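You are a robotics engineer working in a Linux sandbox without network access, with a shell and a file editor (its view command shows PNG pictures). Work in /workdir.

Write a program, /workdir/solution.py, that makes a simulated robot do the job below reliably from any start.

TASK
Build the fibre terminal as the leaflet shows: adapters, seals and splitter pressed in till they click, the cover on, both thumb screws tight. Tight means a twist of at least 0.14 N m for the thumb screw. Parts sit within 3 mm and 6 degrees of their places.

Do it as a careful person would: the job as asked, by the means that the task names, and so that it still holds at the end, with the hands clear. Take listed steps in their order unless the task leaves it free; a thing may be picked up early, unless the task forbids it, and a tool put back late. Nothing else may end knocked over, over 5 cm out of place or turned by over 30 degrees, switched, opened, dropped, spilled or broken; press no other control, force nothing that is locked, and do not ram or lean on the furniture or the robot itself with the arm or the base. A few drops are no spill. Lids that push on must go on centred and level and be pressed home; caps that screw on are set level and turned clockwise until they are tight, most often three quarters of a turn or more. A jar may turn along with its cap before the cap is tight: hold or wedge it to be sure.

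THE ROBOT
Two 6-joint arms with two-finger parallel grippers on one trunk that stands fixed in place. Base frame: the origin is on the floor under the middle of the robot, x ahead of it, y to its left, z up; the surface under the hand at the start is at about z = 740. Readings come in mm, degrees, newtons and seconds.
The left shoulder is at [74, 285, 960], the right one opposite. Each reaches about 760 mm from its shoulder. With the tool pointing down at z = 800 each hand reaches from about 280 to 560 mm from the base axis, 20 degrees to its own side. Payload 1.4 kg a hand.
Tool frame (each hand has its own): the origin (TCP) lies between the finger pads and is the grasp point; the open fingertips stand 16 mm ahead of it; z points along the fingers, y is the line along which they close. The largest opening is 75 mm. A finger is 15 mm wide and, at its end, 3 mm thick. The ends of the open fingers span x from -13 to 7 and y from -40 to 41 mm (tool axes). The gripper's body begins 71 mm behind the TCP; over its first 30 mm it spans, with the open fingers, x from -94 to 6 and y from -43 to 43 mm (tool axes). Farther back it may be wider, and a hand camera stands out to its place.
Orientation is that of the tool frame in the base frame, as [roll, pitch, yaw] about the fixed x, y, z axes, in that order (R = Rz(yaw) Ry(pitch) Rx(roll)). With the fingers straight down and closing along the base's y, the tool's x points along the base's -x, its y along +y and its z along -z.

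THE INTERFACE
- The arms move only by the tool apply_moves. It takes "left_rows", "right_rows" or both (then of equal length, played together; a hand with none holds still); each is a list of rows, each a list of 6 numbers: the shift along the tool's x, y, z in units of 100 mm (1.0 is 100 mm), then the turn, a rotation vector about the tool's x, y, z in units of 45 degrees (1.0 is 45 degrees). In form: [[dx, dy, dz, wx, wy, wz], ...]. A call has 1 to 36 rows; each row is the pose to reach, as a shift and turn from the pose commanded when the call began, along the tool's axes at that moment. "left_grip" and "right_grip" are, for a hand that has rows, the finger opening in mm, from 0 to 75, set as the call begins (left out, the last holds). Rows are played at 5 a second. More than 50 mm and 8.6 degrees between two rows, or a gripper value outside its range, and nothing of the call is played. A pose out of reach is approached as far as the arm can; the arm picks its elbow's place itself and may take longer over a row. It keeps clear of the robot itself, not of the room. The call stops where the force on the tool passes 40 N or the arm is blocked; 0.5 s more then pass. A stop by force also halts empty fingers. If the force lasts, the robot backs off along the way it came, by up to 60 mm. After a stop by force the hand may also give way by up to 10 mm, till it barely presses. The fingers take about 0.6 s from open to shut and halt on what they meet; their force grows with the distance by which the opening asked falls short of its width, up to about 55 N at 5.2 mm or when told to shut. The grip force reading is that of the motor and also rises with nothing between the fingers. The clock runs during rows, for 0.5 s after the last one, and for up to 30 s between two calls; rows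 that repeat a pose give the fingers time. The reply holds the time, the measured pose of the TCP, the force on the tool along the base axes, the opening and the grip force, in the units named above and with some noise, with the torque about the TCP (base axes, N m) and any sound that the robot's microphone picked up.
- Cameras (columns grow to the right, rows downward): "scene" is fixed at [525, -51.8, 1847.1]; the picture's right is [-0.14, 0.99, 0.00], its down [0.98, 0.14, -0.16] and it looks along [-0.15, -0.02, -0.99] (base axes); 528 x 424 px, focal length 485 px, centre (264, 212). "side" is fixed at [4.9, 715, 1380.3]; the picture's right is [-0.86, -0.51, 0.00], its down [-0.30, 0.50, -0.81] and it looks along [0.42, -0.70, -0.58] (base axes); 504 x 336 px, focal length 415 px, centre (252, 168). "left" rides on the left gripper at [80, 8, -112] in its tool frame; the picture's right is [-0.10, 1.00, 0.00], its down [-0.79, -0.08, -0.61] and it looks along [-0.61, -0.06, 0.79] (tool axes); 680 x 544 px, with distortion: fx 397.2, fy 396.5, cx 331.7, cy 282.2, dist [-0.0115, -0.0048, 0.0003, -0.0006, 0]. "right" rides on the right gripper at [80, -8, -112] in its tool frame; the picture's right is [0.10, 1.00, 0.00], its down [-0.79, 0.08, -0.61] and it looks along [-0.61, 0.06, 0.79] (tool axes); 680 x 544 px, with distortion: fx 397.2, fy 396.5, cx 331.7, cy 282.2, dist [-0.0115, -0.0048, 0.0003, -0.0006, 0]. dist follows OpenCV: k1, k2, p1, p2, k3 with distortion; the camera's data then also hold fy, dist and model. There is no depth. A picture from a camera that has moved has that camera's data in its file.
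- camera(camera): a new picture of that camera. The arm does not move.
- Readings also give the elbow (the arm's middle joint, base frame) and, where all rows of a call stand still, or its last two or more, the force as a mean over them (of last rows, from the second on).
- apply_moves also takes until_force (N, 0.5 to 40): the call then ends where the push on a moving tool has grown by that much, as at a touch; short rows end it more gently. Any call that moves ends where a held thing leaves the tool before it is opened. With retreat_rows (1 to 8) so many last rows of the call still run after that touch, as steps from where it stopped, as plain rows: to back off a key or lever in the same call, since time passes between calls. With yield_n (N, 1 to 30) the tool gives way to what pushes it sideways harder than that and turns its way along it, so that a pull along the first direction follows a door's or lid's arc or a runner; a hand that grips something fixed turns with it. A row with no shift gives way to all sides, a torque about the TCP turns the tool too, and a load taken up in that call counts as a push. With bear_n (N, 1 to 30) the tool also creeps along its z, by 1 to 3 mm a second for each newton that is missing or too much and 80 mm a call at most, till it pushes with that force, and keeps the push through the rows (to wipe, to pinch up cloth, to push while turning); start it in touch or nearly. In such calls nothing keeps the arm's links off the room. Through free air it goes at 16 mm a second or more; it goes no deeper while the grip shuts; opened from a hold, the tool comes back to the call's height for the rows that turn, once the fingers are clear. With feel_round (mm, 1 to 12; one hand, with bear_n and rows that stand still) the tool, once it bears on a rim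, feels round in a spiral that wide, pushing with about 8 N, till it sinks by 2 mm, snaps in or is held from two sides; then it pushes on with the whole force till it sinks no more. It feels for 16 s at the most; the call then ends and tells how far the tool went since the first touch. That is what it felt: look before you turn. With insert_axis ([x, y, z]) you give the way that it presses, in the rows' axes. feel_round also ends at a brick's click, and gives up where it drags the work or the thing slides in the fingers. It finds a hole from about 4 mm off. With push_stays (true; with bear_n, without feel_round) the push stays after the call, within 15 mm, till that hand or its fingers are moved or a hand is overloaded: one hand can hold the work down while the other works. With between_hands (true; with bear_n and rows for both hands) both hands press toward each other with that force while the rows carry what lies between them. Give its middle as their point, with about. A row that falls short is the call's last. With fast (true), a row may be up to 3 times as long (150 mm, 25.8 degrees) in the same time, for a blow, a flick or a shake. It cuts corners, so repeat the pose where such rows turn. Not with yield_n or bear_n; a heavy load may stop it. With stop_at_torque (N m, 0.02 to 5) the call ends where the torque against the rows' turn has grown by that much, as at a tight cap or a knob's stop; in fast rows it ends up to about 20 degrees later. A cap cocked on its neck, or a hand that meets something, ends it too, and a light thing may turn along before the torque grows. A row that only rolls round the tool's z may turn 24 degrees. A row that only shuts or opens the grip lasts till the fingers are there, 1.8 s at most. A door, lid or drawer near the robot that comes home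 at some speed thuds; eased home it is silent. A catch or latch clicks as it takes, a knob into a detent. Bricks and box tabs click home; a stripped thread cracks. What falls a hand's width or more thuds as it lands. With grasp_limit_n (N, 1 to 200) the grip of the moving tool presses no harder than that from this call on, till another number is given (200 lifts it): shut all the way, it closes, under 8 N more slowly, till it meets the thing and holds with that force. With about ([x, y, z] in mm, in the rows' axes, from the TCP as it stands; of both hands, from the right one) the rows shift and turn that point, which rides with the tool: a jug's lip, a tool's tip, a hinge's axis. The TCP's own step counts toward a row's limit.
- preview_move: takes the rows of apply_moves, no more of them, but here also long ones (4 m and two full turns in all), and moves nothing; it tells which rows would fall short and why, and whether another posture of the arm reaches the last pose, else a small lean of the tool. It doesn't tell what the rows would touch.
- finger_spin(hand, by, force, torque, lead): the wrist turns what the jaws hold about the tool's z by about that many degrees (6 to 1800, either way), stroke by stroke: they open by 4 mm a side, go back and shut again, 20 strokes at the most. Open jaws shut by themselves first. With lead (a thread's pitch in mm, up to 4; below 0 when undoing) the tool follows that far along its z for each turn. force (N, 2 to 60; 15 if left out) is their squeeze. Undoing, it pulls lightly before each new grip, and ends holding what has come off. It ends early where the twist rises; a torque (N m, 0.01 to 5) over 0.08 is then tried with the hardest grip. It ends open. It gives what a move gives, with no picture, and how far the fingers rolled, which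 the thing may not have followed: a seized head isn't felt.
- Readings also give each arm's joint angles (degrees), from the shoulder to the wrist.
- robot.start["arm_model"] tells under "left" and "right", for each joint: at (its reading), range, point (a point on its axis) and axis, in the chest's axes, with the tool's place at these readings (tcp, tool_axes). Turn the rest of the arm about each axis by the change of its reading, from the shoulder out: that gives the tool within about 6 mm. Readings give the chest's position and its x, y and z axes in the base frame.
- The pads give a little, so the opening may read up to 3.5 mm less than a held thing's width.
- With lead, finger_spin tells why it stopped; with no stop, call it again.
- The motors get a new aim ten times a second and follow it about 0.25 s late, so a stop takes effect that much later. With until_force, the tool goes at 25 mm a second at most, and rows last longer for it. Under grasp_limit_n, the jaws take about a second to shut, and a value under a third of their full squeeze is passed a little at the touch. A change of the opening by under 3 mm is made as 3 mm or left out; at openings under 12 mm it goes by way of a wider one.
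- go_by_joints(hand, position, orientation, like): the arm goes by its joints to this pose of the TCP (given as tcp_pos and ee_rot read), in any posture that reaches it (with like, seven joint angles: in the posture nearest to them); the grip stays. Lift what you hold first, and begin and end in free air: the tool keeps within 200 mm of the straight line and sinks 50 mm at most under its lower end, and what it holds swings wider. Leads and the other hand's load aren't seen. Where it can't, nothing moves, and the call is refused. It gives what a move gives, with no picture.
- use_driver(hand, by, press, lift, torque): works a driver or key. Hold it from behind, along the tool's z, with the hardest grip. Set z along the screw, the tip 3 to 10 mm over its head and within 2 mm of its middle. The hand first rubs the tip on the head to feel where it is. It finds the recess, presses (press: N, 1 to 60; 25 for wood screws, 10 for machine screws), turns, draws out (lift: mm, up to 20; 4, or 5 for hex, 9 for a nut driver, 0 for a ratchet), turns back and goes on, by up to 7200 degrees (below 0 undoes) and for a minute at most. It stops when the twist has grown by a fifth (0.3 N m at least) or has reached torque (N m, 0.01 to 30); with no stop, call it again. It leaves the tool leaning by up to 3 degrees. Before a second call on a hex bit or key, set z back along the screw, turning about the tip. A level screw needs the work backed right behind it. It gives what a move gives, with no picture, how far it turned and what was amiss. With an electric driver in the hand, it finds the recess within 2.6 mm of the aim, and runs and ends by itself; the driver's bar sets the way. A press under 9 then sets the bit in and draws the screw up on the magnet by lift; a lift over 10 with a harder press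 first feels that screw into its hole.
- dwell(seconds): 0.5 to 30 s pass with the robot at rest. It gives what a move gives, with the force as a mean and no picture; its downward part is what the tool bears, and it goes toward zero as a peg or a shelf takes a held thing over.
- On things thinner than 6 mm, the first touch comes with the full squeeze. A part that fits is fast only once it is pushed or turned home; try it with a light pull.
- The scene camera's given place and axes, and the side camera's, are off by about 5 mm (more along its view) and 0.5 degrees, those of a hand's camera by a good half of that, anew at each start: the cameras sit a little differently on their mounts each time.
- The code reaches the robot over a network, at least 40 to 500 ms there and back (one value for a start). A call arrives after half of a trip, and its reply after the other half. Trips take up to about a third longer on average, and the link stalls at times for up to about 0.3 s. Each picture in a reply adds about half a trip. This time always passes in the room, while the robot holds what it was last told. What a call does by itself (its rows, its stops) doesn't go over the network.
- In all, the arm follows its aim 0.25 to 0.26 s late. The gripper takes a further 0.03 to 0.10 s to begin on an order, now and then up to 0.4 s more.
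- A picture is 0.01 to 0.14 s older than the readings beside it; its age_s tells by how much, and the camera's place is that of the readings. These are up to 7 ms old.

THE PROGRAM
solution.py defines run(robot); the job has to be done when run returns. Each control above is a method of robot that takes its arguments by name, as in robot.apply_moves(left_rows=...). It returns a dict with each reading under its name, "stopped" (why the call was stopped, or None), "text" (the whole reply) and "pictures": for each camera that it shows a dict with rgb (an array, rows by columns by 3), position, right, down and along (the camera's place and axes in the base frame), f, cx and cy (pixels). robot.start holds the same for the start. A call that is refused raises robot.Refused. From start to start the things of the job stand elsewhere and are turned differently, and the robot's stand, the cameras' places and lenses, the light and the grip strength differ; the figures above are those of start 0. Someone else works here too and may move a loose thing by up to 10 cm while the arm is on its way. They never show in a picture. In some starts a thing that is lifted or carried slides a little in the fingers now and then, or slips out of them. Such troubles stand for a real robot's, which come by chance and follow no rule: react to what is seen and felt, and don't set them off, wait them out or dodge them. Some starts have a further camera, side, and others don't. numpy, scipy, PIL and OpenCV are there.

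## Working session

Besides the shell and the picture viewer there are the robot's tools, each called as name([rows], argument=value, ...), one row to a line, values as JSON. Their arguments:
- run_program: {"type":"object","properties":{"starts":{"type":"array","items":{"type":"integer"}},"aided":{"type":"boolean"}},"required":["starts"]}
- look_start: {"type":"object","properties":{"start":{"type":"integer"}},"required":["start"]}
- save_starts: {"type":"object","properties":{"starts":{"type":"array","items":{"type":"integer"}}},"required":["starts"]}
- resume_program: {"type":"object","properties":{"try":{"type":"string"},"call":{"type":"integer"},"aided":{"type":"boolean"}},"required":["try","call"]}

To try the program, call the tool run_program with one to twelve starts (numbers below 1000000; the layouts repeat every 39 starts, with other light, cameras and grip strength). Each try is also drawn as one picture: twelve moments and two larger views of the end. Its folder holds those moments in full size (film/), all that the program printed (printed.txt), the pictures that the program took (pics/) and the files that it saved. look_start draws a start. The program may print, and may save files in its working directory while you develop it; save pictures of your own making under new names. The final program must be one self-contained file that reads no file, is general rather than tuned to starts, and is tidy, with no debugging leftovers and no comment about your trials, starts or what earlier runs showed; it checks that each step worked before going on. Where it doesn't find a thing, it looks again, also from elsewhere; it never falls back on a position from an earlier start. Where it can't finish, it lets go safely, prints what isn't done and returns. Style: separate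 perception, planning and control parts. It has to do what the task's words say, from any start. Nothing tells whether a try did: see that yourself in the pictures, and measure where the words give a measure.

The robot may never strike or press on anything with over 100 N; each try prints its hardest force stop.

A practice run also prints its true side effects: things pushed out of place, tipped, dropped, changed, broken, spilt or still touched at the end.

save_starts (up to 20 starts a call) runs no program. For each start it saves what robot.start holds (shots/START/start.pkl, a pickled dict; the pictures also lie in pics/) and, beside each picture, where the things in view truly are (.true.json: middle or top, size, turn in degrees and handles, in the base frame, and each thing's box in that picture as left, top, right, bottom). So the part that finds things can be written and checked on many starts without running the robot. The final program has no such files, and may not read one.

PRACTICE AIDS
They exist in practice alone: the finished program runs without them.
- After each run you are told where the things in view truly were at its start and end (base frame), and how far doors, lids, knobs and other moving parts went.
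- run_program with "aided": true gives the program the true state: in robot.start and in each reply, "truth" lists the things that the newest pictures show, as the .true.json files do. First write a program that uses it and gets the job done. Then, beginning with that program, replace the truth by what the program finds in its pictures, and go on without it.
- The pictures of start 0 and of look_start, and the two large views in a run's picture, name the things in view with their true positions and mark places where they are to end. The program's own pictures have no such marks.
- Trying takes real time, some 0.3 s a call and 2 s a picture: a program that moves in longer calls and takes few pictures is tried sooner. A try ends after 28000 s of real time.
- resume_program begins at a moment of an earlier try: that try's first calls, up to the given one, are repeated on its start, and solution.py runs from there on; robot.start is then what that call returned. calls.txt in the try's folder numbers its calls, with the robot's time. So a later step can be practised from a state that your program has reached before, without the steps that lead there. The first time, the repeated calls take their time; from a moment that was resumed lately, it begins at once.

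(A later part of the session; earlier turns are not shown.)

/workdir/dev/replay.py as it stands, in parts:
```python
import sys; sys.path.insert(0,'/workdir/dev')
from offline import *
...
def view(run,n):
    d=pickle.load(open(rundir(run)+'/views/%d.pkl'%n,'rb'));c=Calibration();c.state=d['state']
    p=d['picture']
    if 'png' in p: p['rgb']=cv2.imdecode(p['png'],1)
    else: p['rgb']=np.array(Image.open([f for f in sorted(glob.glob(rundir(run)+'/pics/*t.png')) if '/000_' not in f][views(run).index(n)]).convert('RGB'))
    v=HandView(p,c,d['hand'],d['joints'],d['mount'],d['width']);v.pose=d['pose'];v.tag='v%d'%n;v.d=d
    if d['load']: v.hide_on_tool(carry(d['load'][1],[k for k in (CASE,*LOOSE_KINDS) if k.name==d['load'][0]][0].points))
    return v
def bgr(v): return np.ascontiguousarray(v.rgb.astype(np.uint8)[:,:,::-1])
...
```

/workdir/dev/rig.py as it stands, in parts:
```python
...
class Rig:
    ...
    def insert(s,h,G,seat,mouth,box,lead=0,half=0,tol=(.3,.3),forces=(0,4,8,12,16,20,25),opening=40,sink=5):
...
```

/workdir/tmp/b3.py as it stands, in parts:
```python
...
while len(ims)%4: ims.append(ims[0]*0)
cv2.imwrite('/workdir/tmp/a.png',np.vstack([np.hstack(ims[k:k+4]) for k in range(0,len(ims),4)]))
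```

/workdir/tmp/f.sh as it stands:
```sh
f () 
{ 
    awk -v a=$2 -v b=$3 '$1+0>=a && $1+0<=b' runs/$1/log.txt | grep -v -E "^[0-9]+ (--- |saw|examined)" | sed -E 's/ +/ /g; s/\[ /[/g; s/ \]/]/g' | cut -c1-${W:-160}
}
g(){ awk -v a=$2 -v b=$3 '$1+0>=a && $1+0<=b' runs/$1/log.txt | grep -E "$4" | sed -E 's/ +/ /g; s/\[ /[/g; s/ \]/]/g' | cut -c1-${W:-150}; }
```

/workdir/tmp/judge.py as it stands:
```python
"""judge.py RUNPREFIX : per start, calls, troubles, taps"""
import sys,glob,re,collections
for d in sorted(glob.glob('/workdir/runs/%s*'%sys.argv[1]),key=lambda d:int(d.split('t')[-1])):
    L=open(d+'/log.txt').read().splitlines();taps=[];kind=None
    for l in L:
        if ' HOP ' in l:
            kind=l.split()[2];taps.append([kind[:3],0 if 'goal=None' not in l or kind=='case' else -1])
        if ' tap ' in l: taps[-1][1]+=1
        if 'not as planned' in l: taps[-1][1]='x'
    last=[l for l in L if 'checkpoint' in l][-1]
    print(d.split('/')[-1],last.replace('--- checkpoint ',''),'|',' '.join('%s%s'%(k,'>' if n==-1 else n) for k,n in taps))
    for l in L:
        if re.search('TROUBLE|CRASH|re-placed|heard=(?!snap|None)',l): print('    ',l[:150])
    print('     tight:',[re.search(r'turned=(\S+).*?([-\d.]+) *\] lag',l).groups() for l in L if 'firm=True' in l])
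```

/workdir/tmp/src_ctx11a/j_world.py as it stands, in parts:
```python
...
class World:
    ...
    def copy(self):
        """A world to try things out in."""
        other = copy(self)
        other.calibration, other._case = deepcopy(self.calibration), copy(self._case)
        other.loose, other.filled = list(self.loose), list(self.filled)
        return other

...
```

```bash
cd /workdir; python tmp/judge.py 042 | cut -c1-300 | uniq | head -70
```

```text
042_start37 1291 t=2157.6 real=3434.66 cpu=176.91 mb=530 | spl> cas0 ada2 ada3 ada1 ada1 sea> sea1 sea> sea1 capx cap1 spo> spo1 spl1 dec1 cov1 scr2 scr> scr1
     tight: [('2310.0', '0.29'), ('2250.0', '0.28')]
042_start38 1379 t=2060.5 real=3322.99 cpu=234.54 mb=515 | scr> cas0 ada1 ada3 ada1 ada2 sea> sea4 sea> sea> sea1 cap> cap1 spo1 spl> spl1 dec1 cov> cov1 scr1 scr> scr1
     tight: [('2242.5', '0.31'), ('2422.5', '0.28')]
042_start44 1533 t=2257.0 real=3562.63 cpu=393.95 mb=474 | ada> spl> scr> scr> sea> cas0 cas0 cas0 ada1 ada2 ada1 ada> ada1 sea10 seax seax sea> sea1 cap3 spo> spo0 spo1 spl1 dec> dec1 cov> cov> cov> cov7 scr1 scr1
     208 TROUBLE the left arm stopped short: stopped in row 5 (left hand): the held thing left the tool; the commanded pose is now the measured one
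     272 TROUBLE something lies where the case is to go
     274 TROUBLE in recovery there is no room to set the case down
     276 TROUBLE in recovery there is no room to set the case down
     278 TROUBLE in recovery there is no room to set the case down
     292 case re-placed
     787 REPLY heard=thud stopped=stopped in row 4 (right hand): the held thing left the tool; the commanded pose is now the measured one
     787 TROUBLE the right arm stopped short: stopped in row 4 (right hand): the held thing left the tool; the commanded pose is now the measured one
     987 TROUBLE the right arm stopped short: stopped in row 5 (right hand): the held thing left the tool; the commanded pose is now the measured one
     tight: [('2235.0', '0.28'), ('2235.0', '0.3')]
042_start66 1222 t=1928.1 real=3151.94 cpu=216.79 mb=479 | sea> cov> dec> cas0 ada1 ada1 ada1 ada2 sea> sea8 sea> sea> sea1 cap1 spo1 spl> spl1 dec1 cov1 scr1 scr> scr1
     tight: [('2235.0', '0.28'), ('2385.0', '0.33')]
042_start73 1335 t=1938.7 real=2822.88 cpu=188.99 mb=457 | cas0 ada1 adax ada1 ada> ada3 ada2 sea> sea4 sea> sea15 sea8 cap> cap2 spo1 spl1 dec1 cov1 cov2 scr1 scrx scr1
     612 TROUBLE the seal does not enter its seat
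     979 TROUBLE the left arm stopped short: stopped in row 1 (left hand): the force on the tool passed its limit at 40 N (the readings are from after the 
     1178 TROUBLE the right arm stopped short: stopped in row 2 (right hand): the force on the tool passed its limit at 40 N (the readings are from after t
     1179 TROUBLE in recovery the right arm stopped short: stopped in row 1 (right hand): the force on the tool passed its limit at 40 N (the readings are 
     1221 TROUBLE the fingers did not close on the screw's head
     1332 TROUBLE the fingers did not close on the screw's head
     tight: []
042_start75 1149 t=1770.7 real=2842.52 cpu=206.93 mb=410 | ada> ada> cas0 ada1 ada1 ada3 ada1 sea> sea1 sea> sea> sea1 cap2 spo1 spl1 dec2 cov1 scr> scr1 scr> scr1
     tight: [('2235.0', '0.31'), ('2235.0', '0.28')]
```

```bash
cd /workdir && . tmp/f.sh; W=175; n=$(grep "HOP cover" runs/042_start73/log.txt | tail -1 | cut -d' ' -f1); g 042_start73 $n 3000 "HOP|gripped|REPLY|TROUBLE|case v|tap|centred|pressed|level|in seat|SCREW|stroke|re-placed" | head -120
```

```text
991 case v991 quality=0.77 n=452 doubt=0.91 off=[-1.73 -4.12 1.41 -0.84 -0.14 -0.86]
991 HOP cover right cost=2.35 at=[441.87 117.14 751.55] rolls=[0 0] tilt=24.0 askew=False goal=0 to=[441.09 -60.62]
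996 case v996 quality=0.76 n=413 doubt=1.79 off=[-2.14 -0.01 2.31 -0.7 -0.59 -0.31]
1002 case v1002 quality=0.75 n=386 doubt=0.83 off=[-0.93 -2.56 2.03 -0.45 -0.76 0.]
1007 gripped cover width=13.4 due=14 off=[0.82 0.52 2.38 0.27 -0.24 -0.11]
1010 case v1010 quality=0.77 n=336 doubt=0.84 off=[-1.6 -1.59 1.94 -0.54 0.14 0.18]
1013 case v1013 quality=0.67 n=1277 doubt=4.41 off=[0.96 -0.04 0.81 -0.07 0.19 0.22]
1018 case v1018 quality=0.56 n=973 doubt=1.06 off=[0.1 -0.34 -0.31 -0.56 -0.12 0.16]
1031 tap nudge=[0. 2.5] after=[-0.68 2.13 -1.43]
1035 case v1035 quality=0.52 n=974 doubt=0.86 off=[0.13 -0.67 -0.62 -0.52 -0.16 0.22]
1039 case v1039 quality=0.68 n=1230 doubt=4.38 off=[-0.22 -0.2 0.15 -0.06 0.12 0.05]
1046 tap nudge=[0.99 2.5] after=[0.81 1.35 -4.26]
1049 case v1049 quality=0.55 n=721 doubt=1.64 off=[0.43 0.19 0.34 -0.8 -0.27 0.07]
1052 centred after=[0.65 -1.73 -6.72]
1056 pressed offset=[1.14 -3.37 -0.04] clicked=False entered=True
1058 case v1058 quality=0.59 n=765 doubt=1.5 off=[0.55 -0.83 -0.8 -0.64 -0.34 0.2]
1058 level spread=0.78
1062 case v1062 quality=0.76 n=152 doubt=4.33 off=[-0.34 -1.17 -0.21 0.32 0.02 -0.28]
1062 in seat cover q=0.85 n=269 off=[-0.79 4.82 0.23 0.25 -0.07 0.3] top=0.66
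1062 HOP screw right cost=0.0 at=[585.3 -288.61 750.16] rolls=[90 0] tilt=40.0 askew=False goal=0 to=[442.21 8.21]
1073 gripped screw width=20.4 due=21.5 off=[0.05 0.32 0.88 -0.07 -0.16 0.09]
1079 case v1079 quality=0.96 n=319 doubt=4.67 off=[0.27 3.97 0.99 0.27 0.03 -0.02]
1085 case v1085 quality=0.93 n=337 doubt=1.0 off=[-1.41 -0.94 0.5 0.12 0.09 0.17]
1090 tap nudge=[0. 0.] after=[0.65 -0.38 -3.43]
1094 pressed offset=[1.56 -1.7 6.74] clicked=False entered=False
1099 pressed offset=[1.75 -0.87 6.78] clicked=False entered=False
1104 pressed offset=[1.97 -0.19 6.32] clicked=False entered=False
1109 pressed offset=[-0.34 0.35 6.75] clicked=False entered=False
1114 pressed offset=[-0.94 -0.6 6.49] clicked=False entered=False
1119 pressed offset=[0.93 -1.44 5.31] clicked=False entered=False
1124 pressed offset=[2.59 -1.7 -1.28] clicked=False entered=True
1126 case v1126 quality=0.88 n=295 doubt=1.52 off=[-0.36 1.49 0.23 0.09 0.06 -0.38]
1126 level spread=0.17
1130 case v1130 quality=0.96 n=317 doubt=4.31 off=[0.37 0.67 0.27 0.11 -0.05 0.02]
1130 in seat screw q=0.92 n=72 off=[0.1 2.15 -4.44 2.52 -2.25 -0.04] top=-3.84
1130 HOP screw left cost=0.83 at=[291.87 87.25 750.56] rolls=[64 0] tilt=14.0 askew=False goal=0 to=[446.11 -127.26]
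1135 case v1135 quality=0.81 n=171 doubt=2.51 off=[8.43 3.38 -0.79 0.17 -0.85 -0.42]
1135 HOP screw left cost=1.48 at=[291.8 82.73 751.25] rolls=[90 0] tilt=40.0 askew=False goal=0 to=[446.85 -128.39]
1138 case v1138 quality=0.79 n=229 doubt=1.72 off=[0.29 -0.64 1.12 0.2 -0.04 -0.23]
1144 case v1144 quality=0.66 n=92 doubt=1.38 off=[1.29 -0.38 0.59 -0.03 -0.22 0.03]
1146 gripped screw width=20.4 due=21.5 off=[1.24 -0.87 0.09 -0.23 -0.19 -0.14]
1149 case v1149 quality=0.75 n=213 doubt=1.26 off=[-1.21 0.07 0.39 0.12 0.07 0.03]
1152 case v1152 quality=0.96 n=311 doubt=4.61 off=[-0.34 -0.37 0.44 0.3 -0.25 0.16]
1158 case v1158 quality=0.91 n=277 doubt=1.02 off=[0.47 -0.73 0.3 0.1 -0.09 -0.12]
1160 tap nudge=[0. 0.] after=[0.21 -0.21 -4.6]
1164 pressed offset=[-2.15 -0.04 -2.43] clicked=False entered=True
1167 case v1167 quality=0.87 n=252 doubt=1.54 off=[1.27 -0.67 -0.17 0.07 -0.05 0.05]
1167 level spread=0.16
1171 case v1171 quality=0.95 n=310 doubt=4.32 off=[-0.4 0.66 -0.2 0.18 -0.03 0.17]
1171 in seat screw q=0.95 n=72 off=[-0.03 1.38 -3.5 1.37 1.74 -0.] top=-3.09
1171 SCREW right yaws=[8.48 -81.52]
1177 case v1177 quality=0.86 n=235 doubt=4.7 off=[-4.6 8.25 2.18 -0.54 -0.11 -0.17]
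1178 REPLY heard=None stopped=stopped in row 2 (right hand): the force on the tool passed its limit at 40 N (the readings are from after the stop); the commanded pose is now t
1178 TROUBLE the right arm stopped short: stopped in row 2 (right hand): the force on the tool passed its limit at 40 N (the readings are from after the stop); the commanded p
1179 REPLY heard=None stopped=stopped in row 1 (right hand): the force on the tool passed its limit at 40 N (the readings are from after the stop); the commanded pose is now t
1179 TROUBLE in recovery the right arm stopped short: stopped in row 1 (right hand): the force on the tool passed its limit at 40 N (the readings are from after the stop); the
1182 SCREW right yaws=[-11.73 -76.73]
1185 case v1185 quality=0.86 n=258 doubt=6.08 off=[-2.42 0.64 2.57 -0.65 -0.02 0.47]
1192 stroke firm=False turned=0 twists=[0.] lag=0.26 width=19.9
1197 case v1197 quality=0.79 n=220 doubt=2.26 off=[1.22 -2.91 -0.74 -0.15 0.03 -0.02]
1200 stroke firm=False turned=60.0 twists=[-0.] lag=0.23 width=20.6
1205 case v1205 quality=0.79 n=217 doubt=2.21 off=[1.92 -1.55 -0.42 -0.09 0.03 0.03]
1211 stroke firm=False turned=120.0 twists=[0.03] lag=0.26 width=19.9
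1216 case v1216 quality=0.79 n=218 doubt=2.17 off=[0.34 -0.24 -0.39 -0.07 0.08 -0.1]
1221 TROUBLE the fingers did not close on the screw's head
1224 SCREW right yaws=[-6.59 -81.59]
1228 case v1228 quality=0.85 n=260 doubt=6.06 off=[-2.25 2.3 2.16 -0.45 -0.11 0.17]
1235 stroke firm=False turned=180.0 twists=[0.] lag=0.69 width=20.4
1241 case v1241 quality=0.8 n=219 doubt=2.24 off=[0.7 -0.64 -0.6 -0.09 0.14 -0.02]
1244 stroke firm=False turned=247.5 twists=[-0.02] lag=0.57 width=20.6
1249 case v1249 quality=0.79 n=209 doubt=2.2 off=[1.28 -1.43 -0.07 -0.07 0.08 -0.05]
1253 stroke firm=False turned=315.0 twists=[0.] lag=0.58 width=19.9
1258 case v1258 quality=0.8 n=212 doubt=2.17 off=[0.31 -0.33 -0.16 -0.06 0.07 0.03]
1263 stroke firm=False turned=382.5 twists=[-0.01] lag=0.51 width=19.9
1268 case v1268 quality=0.79 n=216 doubt=2.18 off=[0.65 -0.27 -0.03 0.02 -0.08 -0.06]
1271 stroke firm=False turned=450.0 twists=[-0.03] lag=0.45 width=19.9
1276 case v1276 quality=0.79 n=212 doubt=2.18 off=[-0.53 0.82 0.18 0.09 0.09 0.03]
1279 stroke firm=False turned=517.5 twists=[-0.] lag=0.45 width=19.9
1284 case v1284 quality=0.79 n=213 doubt=2.17 off=[0.06 -0.54 -0.07 -0.09 -0.02 -0.04]
1287 stroke firm=False turned=585.0 twists=[-0.02] lag=0.44 width=19.9
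1293 case v1293 quality=0.8 n=225 doubt=2.17 off=[-0.61 -0.4 -0.11 -0.1 0.02 0.06]
1299 stroke firm=False turned=652.5 twists=[-0.] lag=0.44 width=19.9
1304 case v1304 quality=0.78 n=208 doubt=2.17 off=[0.37 -0.18 -0.03 0.04 -0.02 -0.02]
1310 stroke firm=False turned=720.0 twists=[-0.04] lag=0.43 width=20.4
1315 case v1315 quality=0.79 n=221 doubt=2.17 off=[0.06 -0.36 -0.07 -0.11 0.05 0.01]
1321 stroke firm=False turned=787.5 twists=[-0.02] lag=0.42 width=20.6
1327 case v1327 quality=0.79 n=222 doubt=2.18 off=[-0.41 1.07 0.13 -0.03 0.1 0.02]
1332 TROUBLE the fingers did not close on the screw's head
```

```bash
cd /workdir && sed -n 1,125p src/d_things.py | cut -c1-170 | grep -v "^$" | sed -n 1,125p | grep -n -i -E "def |cover|post|screw" | head -40; sed -n '/^def cover_shape/,/^def /p;/^def case_shape/,/^def /p' src/d_things.py; sed -n '/^class Seat/,$p' src/d_things.py
```

```text
8:SLOTS, NOTCHES, POSTS = (-54, -18, 18, 54), (-60, 60), (-68, 68)
9:def notched_wall(shape, centres, half_width, bottom, outer, inner):
24:def case_shape():
47:    for x in POSTS:
56:def adapter_shape():
62:def seal_shape():
71:def screw_shape():
77:def splitter_shape():
82:def capsule_shape():
87:def spool_shape():
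94:def deck_shape():
105:    for x in POSTS:
def case_shape():
    shape = Shape(CREAM, 3.0, hollow=True)
    notched_wall(shape, SLOTS, 6.8, 27, -70, -60)
    notched_wall(shape, NOTCHES, 7.5, 20.4, 70, 67)
    for side in (-1, 1):
        shape.solid((min(side * 92, side * 95), -70, 0), (max(side * 92, side * 95), 70, WALL_TOP))
        shape.crease((side * 95, -70, WALL_TOP), (side * 95, 70, WALL_TOP), Z, side * X)
        shape.crease((side * 92, -60, WALL_TOP), (side * 92, 67, WALL_TOP), Z, -side * X)
        for end in (-1, 1):
            shape.crease((side * 95, end * 70, 0), (side * 95, end * 70, WALL_TOP), side * X, end * Y)
        shape.circle(side * 68, 0, 23.1, 9)
        shape.rod(side * 68, 0, 0, 23.1, 9)
    shape.solid((-95, -70, 0), (95, 70, CASE_FLOOR))
    shape.solid((-38.4, 21.6, 0), (38.4, 50.4, 10.9))
    shape.rim(rectangle(-38.4, 21.6, 38.4, 50.4), 10.9)
    shape.rim(rectangle(-35.3, 24.7, 35.3, 47.3), 10.9, -1)
    shape.spacing = 2.0
    shape.circle(-24, -14, 21.9, 3.4)
    shape.rod(-24, -14, 0, 21.9, 3.4)
    shape.circle(34, -14, 11.9, 14.45)
    shape.circle(34, -14, 11.9, 10.4, -1)
    shape.rod(34, -14, 0, 11.9, 14.45)
    shape.spacing = 1.25
    for x in POSTS:
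        shape.circle(x, 0, WALL_TOP, 5.9)
        shape.spot(shift(x, 0, WALL_TOP), 2.65, DARK, CREAM)
        shape.rod(x, 0, 0, WALL_TOP, 5.9)
    for centre, side in itertools.product(SLOTS, (-1, 1)):
        mouth, end = centre + side * 7.3, centre + side * 11.35
        groove = [(mouth, -66.77), (end, -66.77), (end, -63.25), (mouth, -63.25)]
        shape.border(shift(z=WALL_TOP), groove[::side], DARK, CREAM)
    return shape


def adapter_shape():
def cover_shape():
    shape = Shape((240, 230, 205), 4.0, hollow=True)
    shape.rim(rectangle(-95, -70, 95, 70), 12.1)
    shape.border(shift(z=12.1), rectangle(-85, -60, 85, 60), PANE, shape.colour)
    shape.solid((-95, -70, 0), (95, 70, 12.1))
    shape.solid((-19, -4, 12.1), (19, 4, 35))
    shape.solid((-21.6, -7, 12.1), (21.6, 7, 31.5))
    shape.spacing = 2.0
    for x in POSTS:
        shape.spot(shift(x, 0, 12.1), 3, (105, 115, 125), PANE)
    shape.colour, shape.by_hue = TAN, True
    for side in (-1, 1):
        shape.crease((-18, side * 7, 12.1), (18, side * 7, 12.1), side * Y, -Z)
        shape.crease((-18, side * 7, 32), (18, side * 7, 32), side * Y + Z, side * Y)
    shape.spacing = 0.6
    for side in (-1, 1):
        shape.crease((side * 21.8, -3.5, 12.5), (side * 21.8, 3.5, 12.5), side * X, -Z)
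        shape.crease((side * 22, -3.5, 32.1), (side * 22, 3.5, 32.1), side * X + Z, side * X)
    shape.by_hue = False
    for half in turns(2):
        shape.border(half @ shift(22.1, 0, 31.7) @ turn(1, 90), [(0, 3.5), (0, -3.5)], np.multiply(TAN, 0.75), TAN)
    return shape


def holder_shape():
class Seat:
    """Where a part belongs in the case, and how it goes in.

    mouth: the height over the seat at which the part enters. play: by how much it may miss it in x and y.
    push: the hardest push that it is given, in N.
    lead, toe, inset: it enters leaning by so many degrees, with the point so far along its -x first,
    and that point so far inside the mouth's end.
    aside: it enters so far along y, where it has more room, and is centred once it is in.
    """
    kind: Kind
    place: np.ndarray
    mouth: float
    push: float
    clicks: bool = False
    play: tuple = (1.1, 1.1)
    lead: float = 0.0
    toe: float = 0.0
    inset: float = 0.0
    aside: float = 0.0


# The leaflet's steps, in their order.
STEPS = (
    [Seat(ADAPTER, shift(x, -65, 27.5), 9.5, 32, True, (1.0, 0.42), 15, 10.8, 2.4) for x in SLOTS],
    [Seat(SEAL, shift(x, 68.5, 20.4), 16.6, 32, True, (1.4, 0.9), 20, 7, 3.7) for x in NOTCHES],
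    [Seat(CAPSULE, shift(34, -14, 4), 8, 8)],
    [Seat(SPOOL, shift(-24, -14, 4.3), 17.6, 4)],
    [Seat(SPLITTER, shift(0, 36, 5.8), 5.1, 32, True, (1.0, 0.42), 4, 35, 2.2)],
    [Seat(DECK, shift(0, 0, 23.4), 13.6, 4)],
    [Seat(COVER, shift(0, 0, 30.5), 6.5, 8, play=(0.9, 1.5), aside=2.5)],
    [Seat(SCREW, shift(x, 0, 32), 10, 4) for x in POSTS],
)


def seats_of(kind):
    return next(step for step in STEPS if step[0].kind is kind)


@lru_cache(maxsize=4)
def built_shape(seats, unchecked=()):
    """The case with its parts in these seats, or the cover once it is on; and that shape's place in the case's frame.

    Parts that have play, and unchecked ones, only hide what is behind them.
    """
    lid = next((seat for seat in seats if seat.kind is COVER), None)
    shape, place = (cover_shape(), lid.place) if lid else (case_shape(), np.eye(4))
    for seat in (*seats[seats.index(lid) + 1 if lid else 0:], *unchecked):
        firm = (seat.clicks or seat.kind is DECK) and seat not in unchecked
        shape.take_up(seat.kind.shape, (seat.place - place)[:3, 3], firm)
    return shape, place
```

```bash
cd /workdir && cat > tmp/s10.py <<'EOF'
import sys; sys.path.insert(0,'/workdir/dev')
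from replay import *
run=sys.argv[1];ims=[]
for n in map(int,sys.argv[2:]):
    v=view(run,n);im=bgr(v)[:470].copy();cv2.putText(im,str(n),(3,20),0,0.8,(0,0,255),2);ims.append(cv2.resize(im,None,fx=0.75,fy=0.75,interpolation=cv2.INTER_AREA))
while len(ims)%3: ims.append(ims[0]*0)
cv2.imwrite('/workdir/tmp/a.png',np.vstack([np.hstack(ims[k:k+3]) for k in range(0,len(ims),3)]))
EOF
python tmp/s10.py 042_start73 1039 1049 1058 1062 1079 1085 1130 1152 1171; . tmp/f.sh; W=190; g 042_start73 930 1060 "HOP|held cover|REPLY|press|tap|down"
```

```text
934 HOP cover left cost=1.81 at=[468.24 250.69 752.77] rolls=[0 0] tilt=24.0 askew=False goal=0 to=[437.49 -59.8]
947 held cover v947 q=0.85 unmoved=0.84 off=[0.22 0.3 -0.87 -0.51 0.03 0.24] seen=[0.12 0.29 -0.81 -0.53 0.04 0.24]
950 held cover v950 q=0.82 unmoved=0.79 off=[0.22 0.3 -0.87 -0.51 0.03 0.24] seen=[0.2 0.47 -0.79 -0.43 0.01 0.12]
956 held cover v956 q=0.83 unmoved=0.81 off=[0.22 0.3 -0.87 -0.51 0.03 0.24] seen=[0.2 0.43 -0.82 -0.39 0.02 0.08]
965 tap nudge=[0. 2.5] after=[0.74 2.48 -5.24]
968 held cover v968 q=0.85 unmoved=0.8 off=[0.22 0.3 -0.87 -0.51 0.03 0.24] seen=[0.33 0.35 -0.92 -0.37 0.03 0.06]
977 press force=4 off=[1.48 -0.84 -0.42] read=[2.4 -2.3 2.9] heard=None
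978 press force=8 off=[1.59 -0.84 -1.95] read=[1. -1. 7.4] heard=None
979 REPLY heard=None stopped=stopped in row 1 (left hand): the force on the tool passed its limit at 40 N (the readings are from after the stop); the commanded pose is now the measured one
985 held cover v985 q=0.84 unmoved=0.21 off=[-0.5 -0.24 -0.66 0.27 -0.05 -0.62] seen=[-0.5 -0.24 -0.66 0.27 -0.05 -0.62]
987 down cover off=[2.07 -1.82 1.84 -0.25 -0.31 -0.13]
991 HOP cover right cost=2.35 at=[441.87 117.14 751.55] rolls=[0 0] tilt=24.0 askew=False goal=0 to=[441.09 -60.62]
1010 held cover v1010 q=0.84 unmoved=0.84 off=[1.78 -0.24 1.1 0.17 0.24 -0.17] seen=[1.86 -0.23 1.03 0.18 0.24 -0.18]
1013 held cover v1013 q=0.82 unmoved=0.79 off=[1.78 -0.24 1.1 0.17 0.24 -0.17] seen=[1.82 -0.41 1.09 0.07 0.2 -0.11]
1018 held cover v1018 q=0.82 unmoved=0.81 off=[1.78 -0.24 1.1 0.17 0.24 -0.17] seen=[1.72 -0.35 1.19 0.02 0.23 -0.1]
1031 tap nudge=[0. 2.5] after=[-0.68 2.13 -1.43]
1035 held cover v1035 q=0.81 unmoved=0.8 off=[1.78 -0.24 1.1 0.17 0.24 -0.17] seen=[1.79 -0.32 1.12 0. 0.2 -0.12]
1039 held cover v1039 q=0.79 unmoved=0.77 off=[1.78 -0.24 1.1 0.17 0.24 -0.17] seen=[1.73 -0.36 1.21 -0.03 0.19 -0.11]
1046 tap nudge=[0.99 2.5] after=[0.81 1.35 -4.26]
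1049 held cover v1049 q=0.83 unmoved=0.82 off=[1.78 -0.24 1.1 0.17 0.24 -0.17] seen=[1.8 -0.29 1.12 -0.02 0.22 -0.12]
1054 press force=4 off=[0.91 -0.1 -1.35] read=[2.4 1.4 5.3] heard=None
1055 press force=8 off=[0.13 -0.41 -2.29] read=[0.7 1.3 6.1] heard=None
1056 pressed offset=[1.14 -3.37 -0.04] clicked=False entered=True
1058 held cover v1058 q=0.82 unmoved=0.81 off=[1.78 -0.24 1.1 0.17 0.24 -0.17] seen=[1.82 -0.3 1.09 0.03 0.18 -0.15]
```

View /workdir/tmp/a.png

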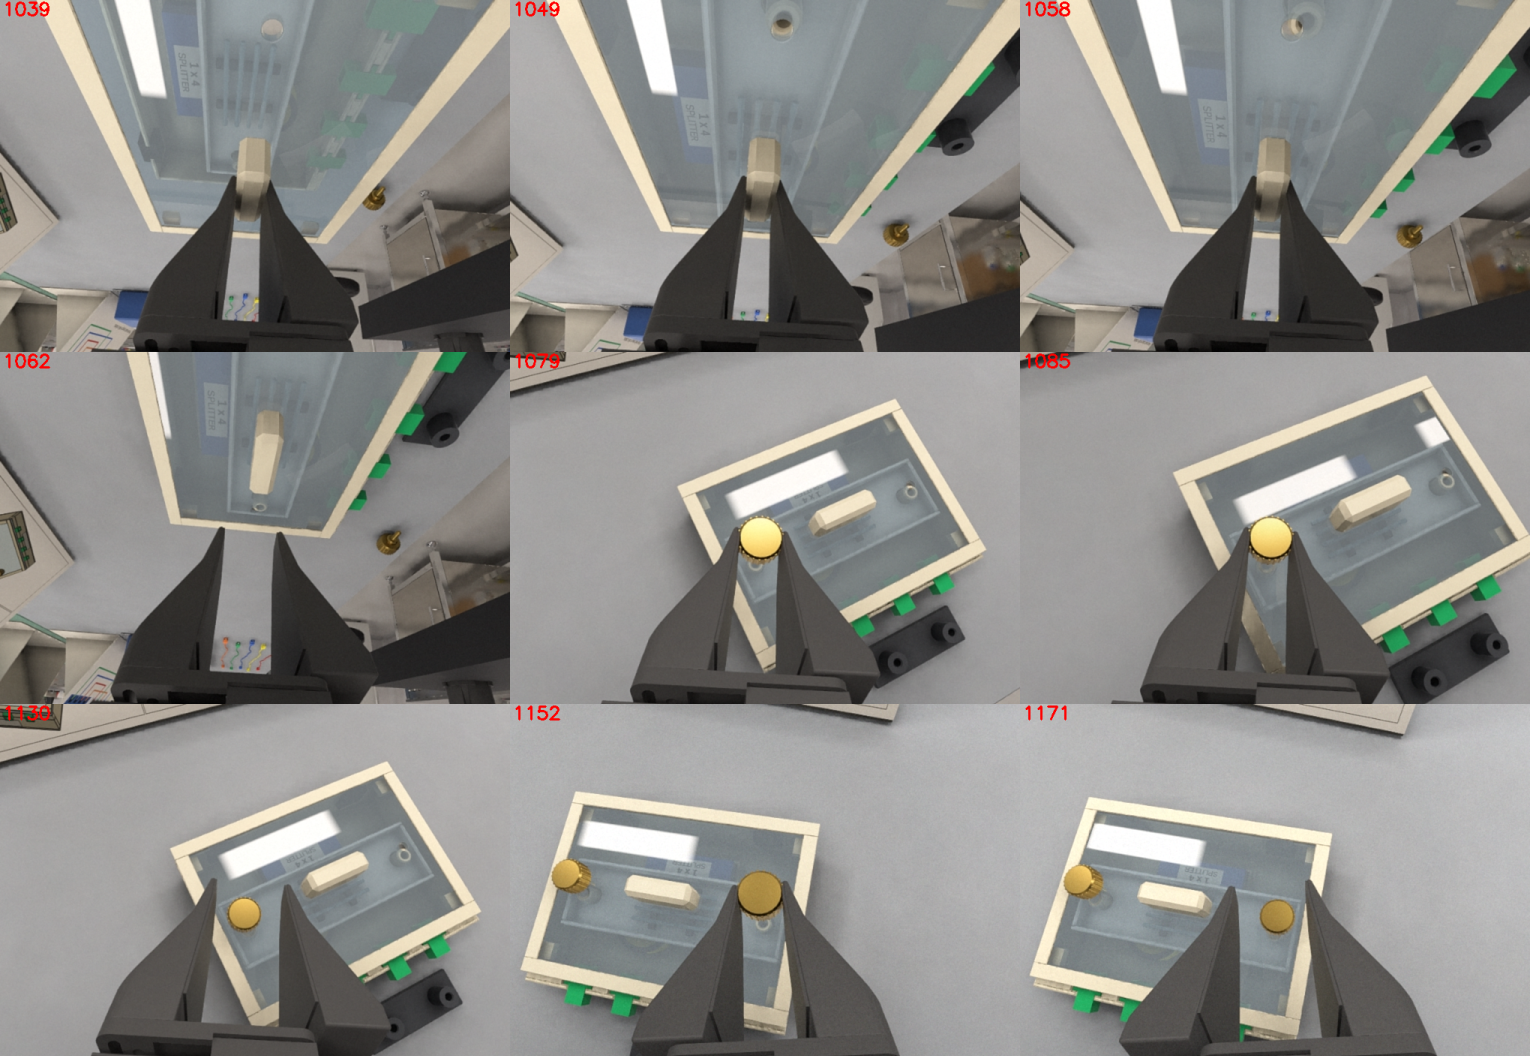

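```bash
cd /workdir; ls; wc -l src/*.py
```

```text
build.py
dev
pics
runs
shots
solution.py
src
src_old
start0
tmp
tools_common.py
   120 src/a_geometry.py
   153 src/b_shape.py
   199 src/c_edges.py
   317 src/d_things.py
    69 src/e_kinematics.py
   130 src/f_calibration.py
    83 src/g_sight.py
   151 src/h_arm.py
   135 src/i_chart.py
   210 src/j_world.py
    98 src/k_grasps.py
    78 src/l_terrain.py
   372 src/m_planner.py
   416 src/n_hand.py
   237 src/o_job.py
    93 src/z_dev.py
  2861 total
```

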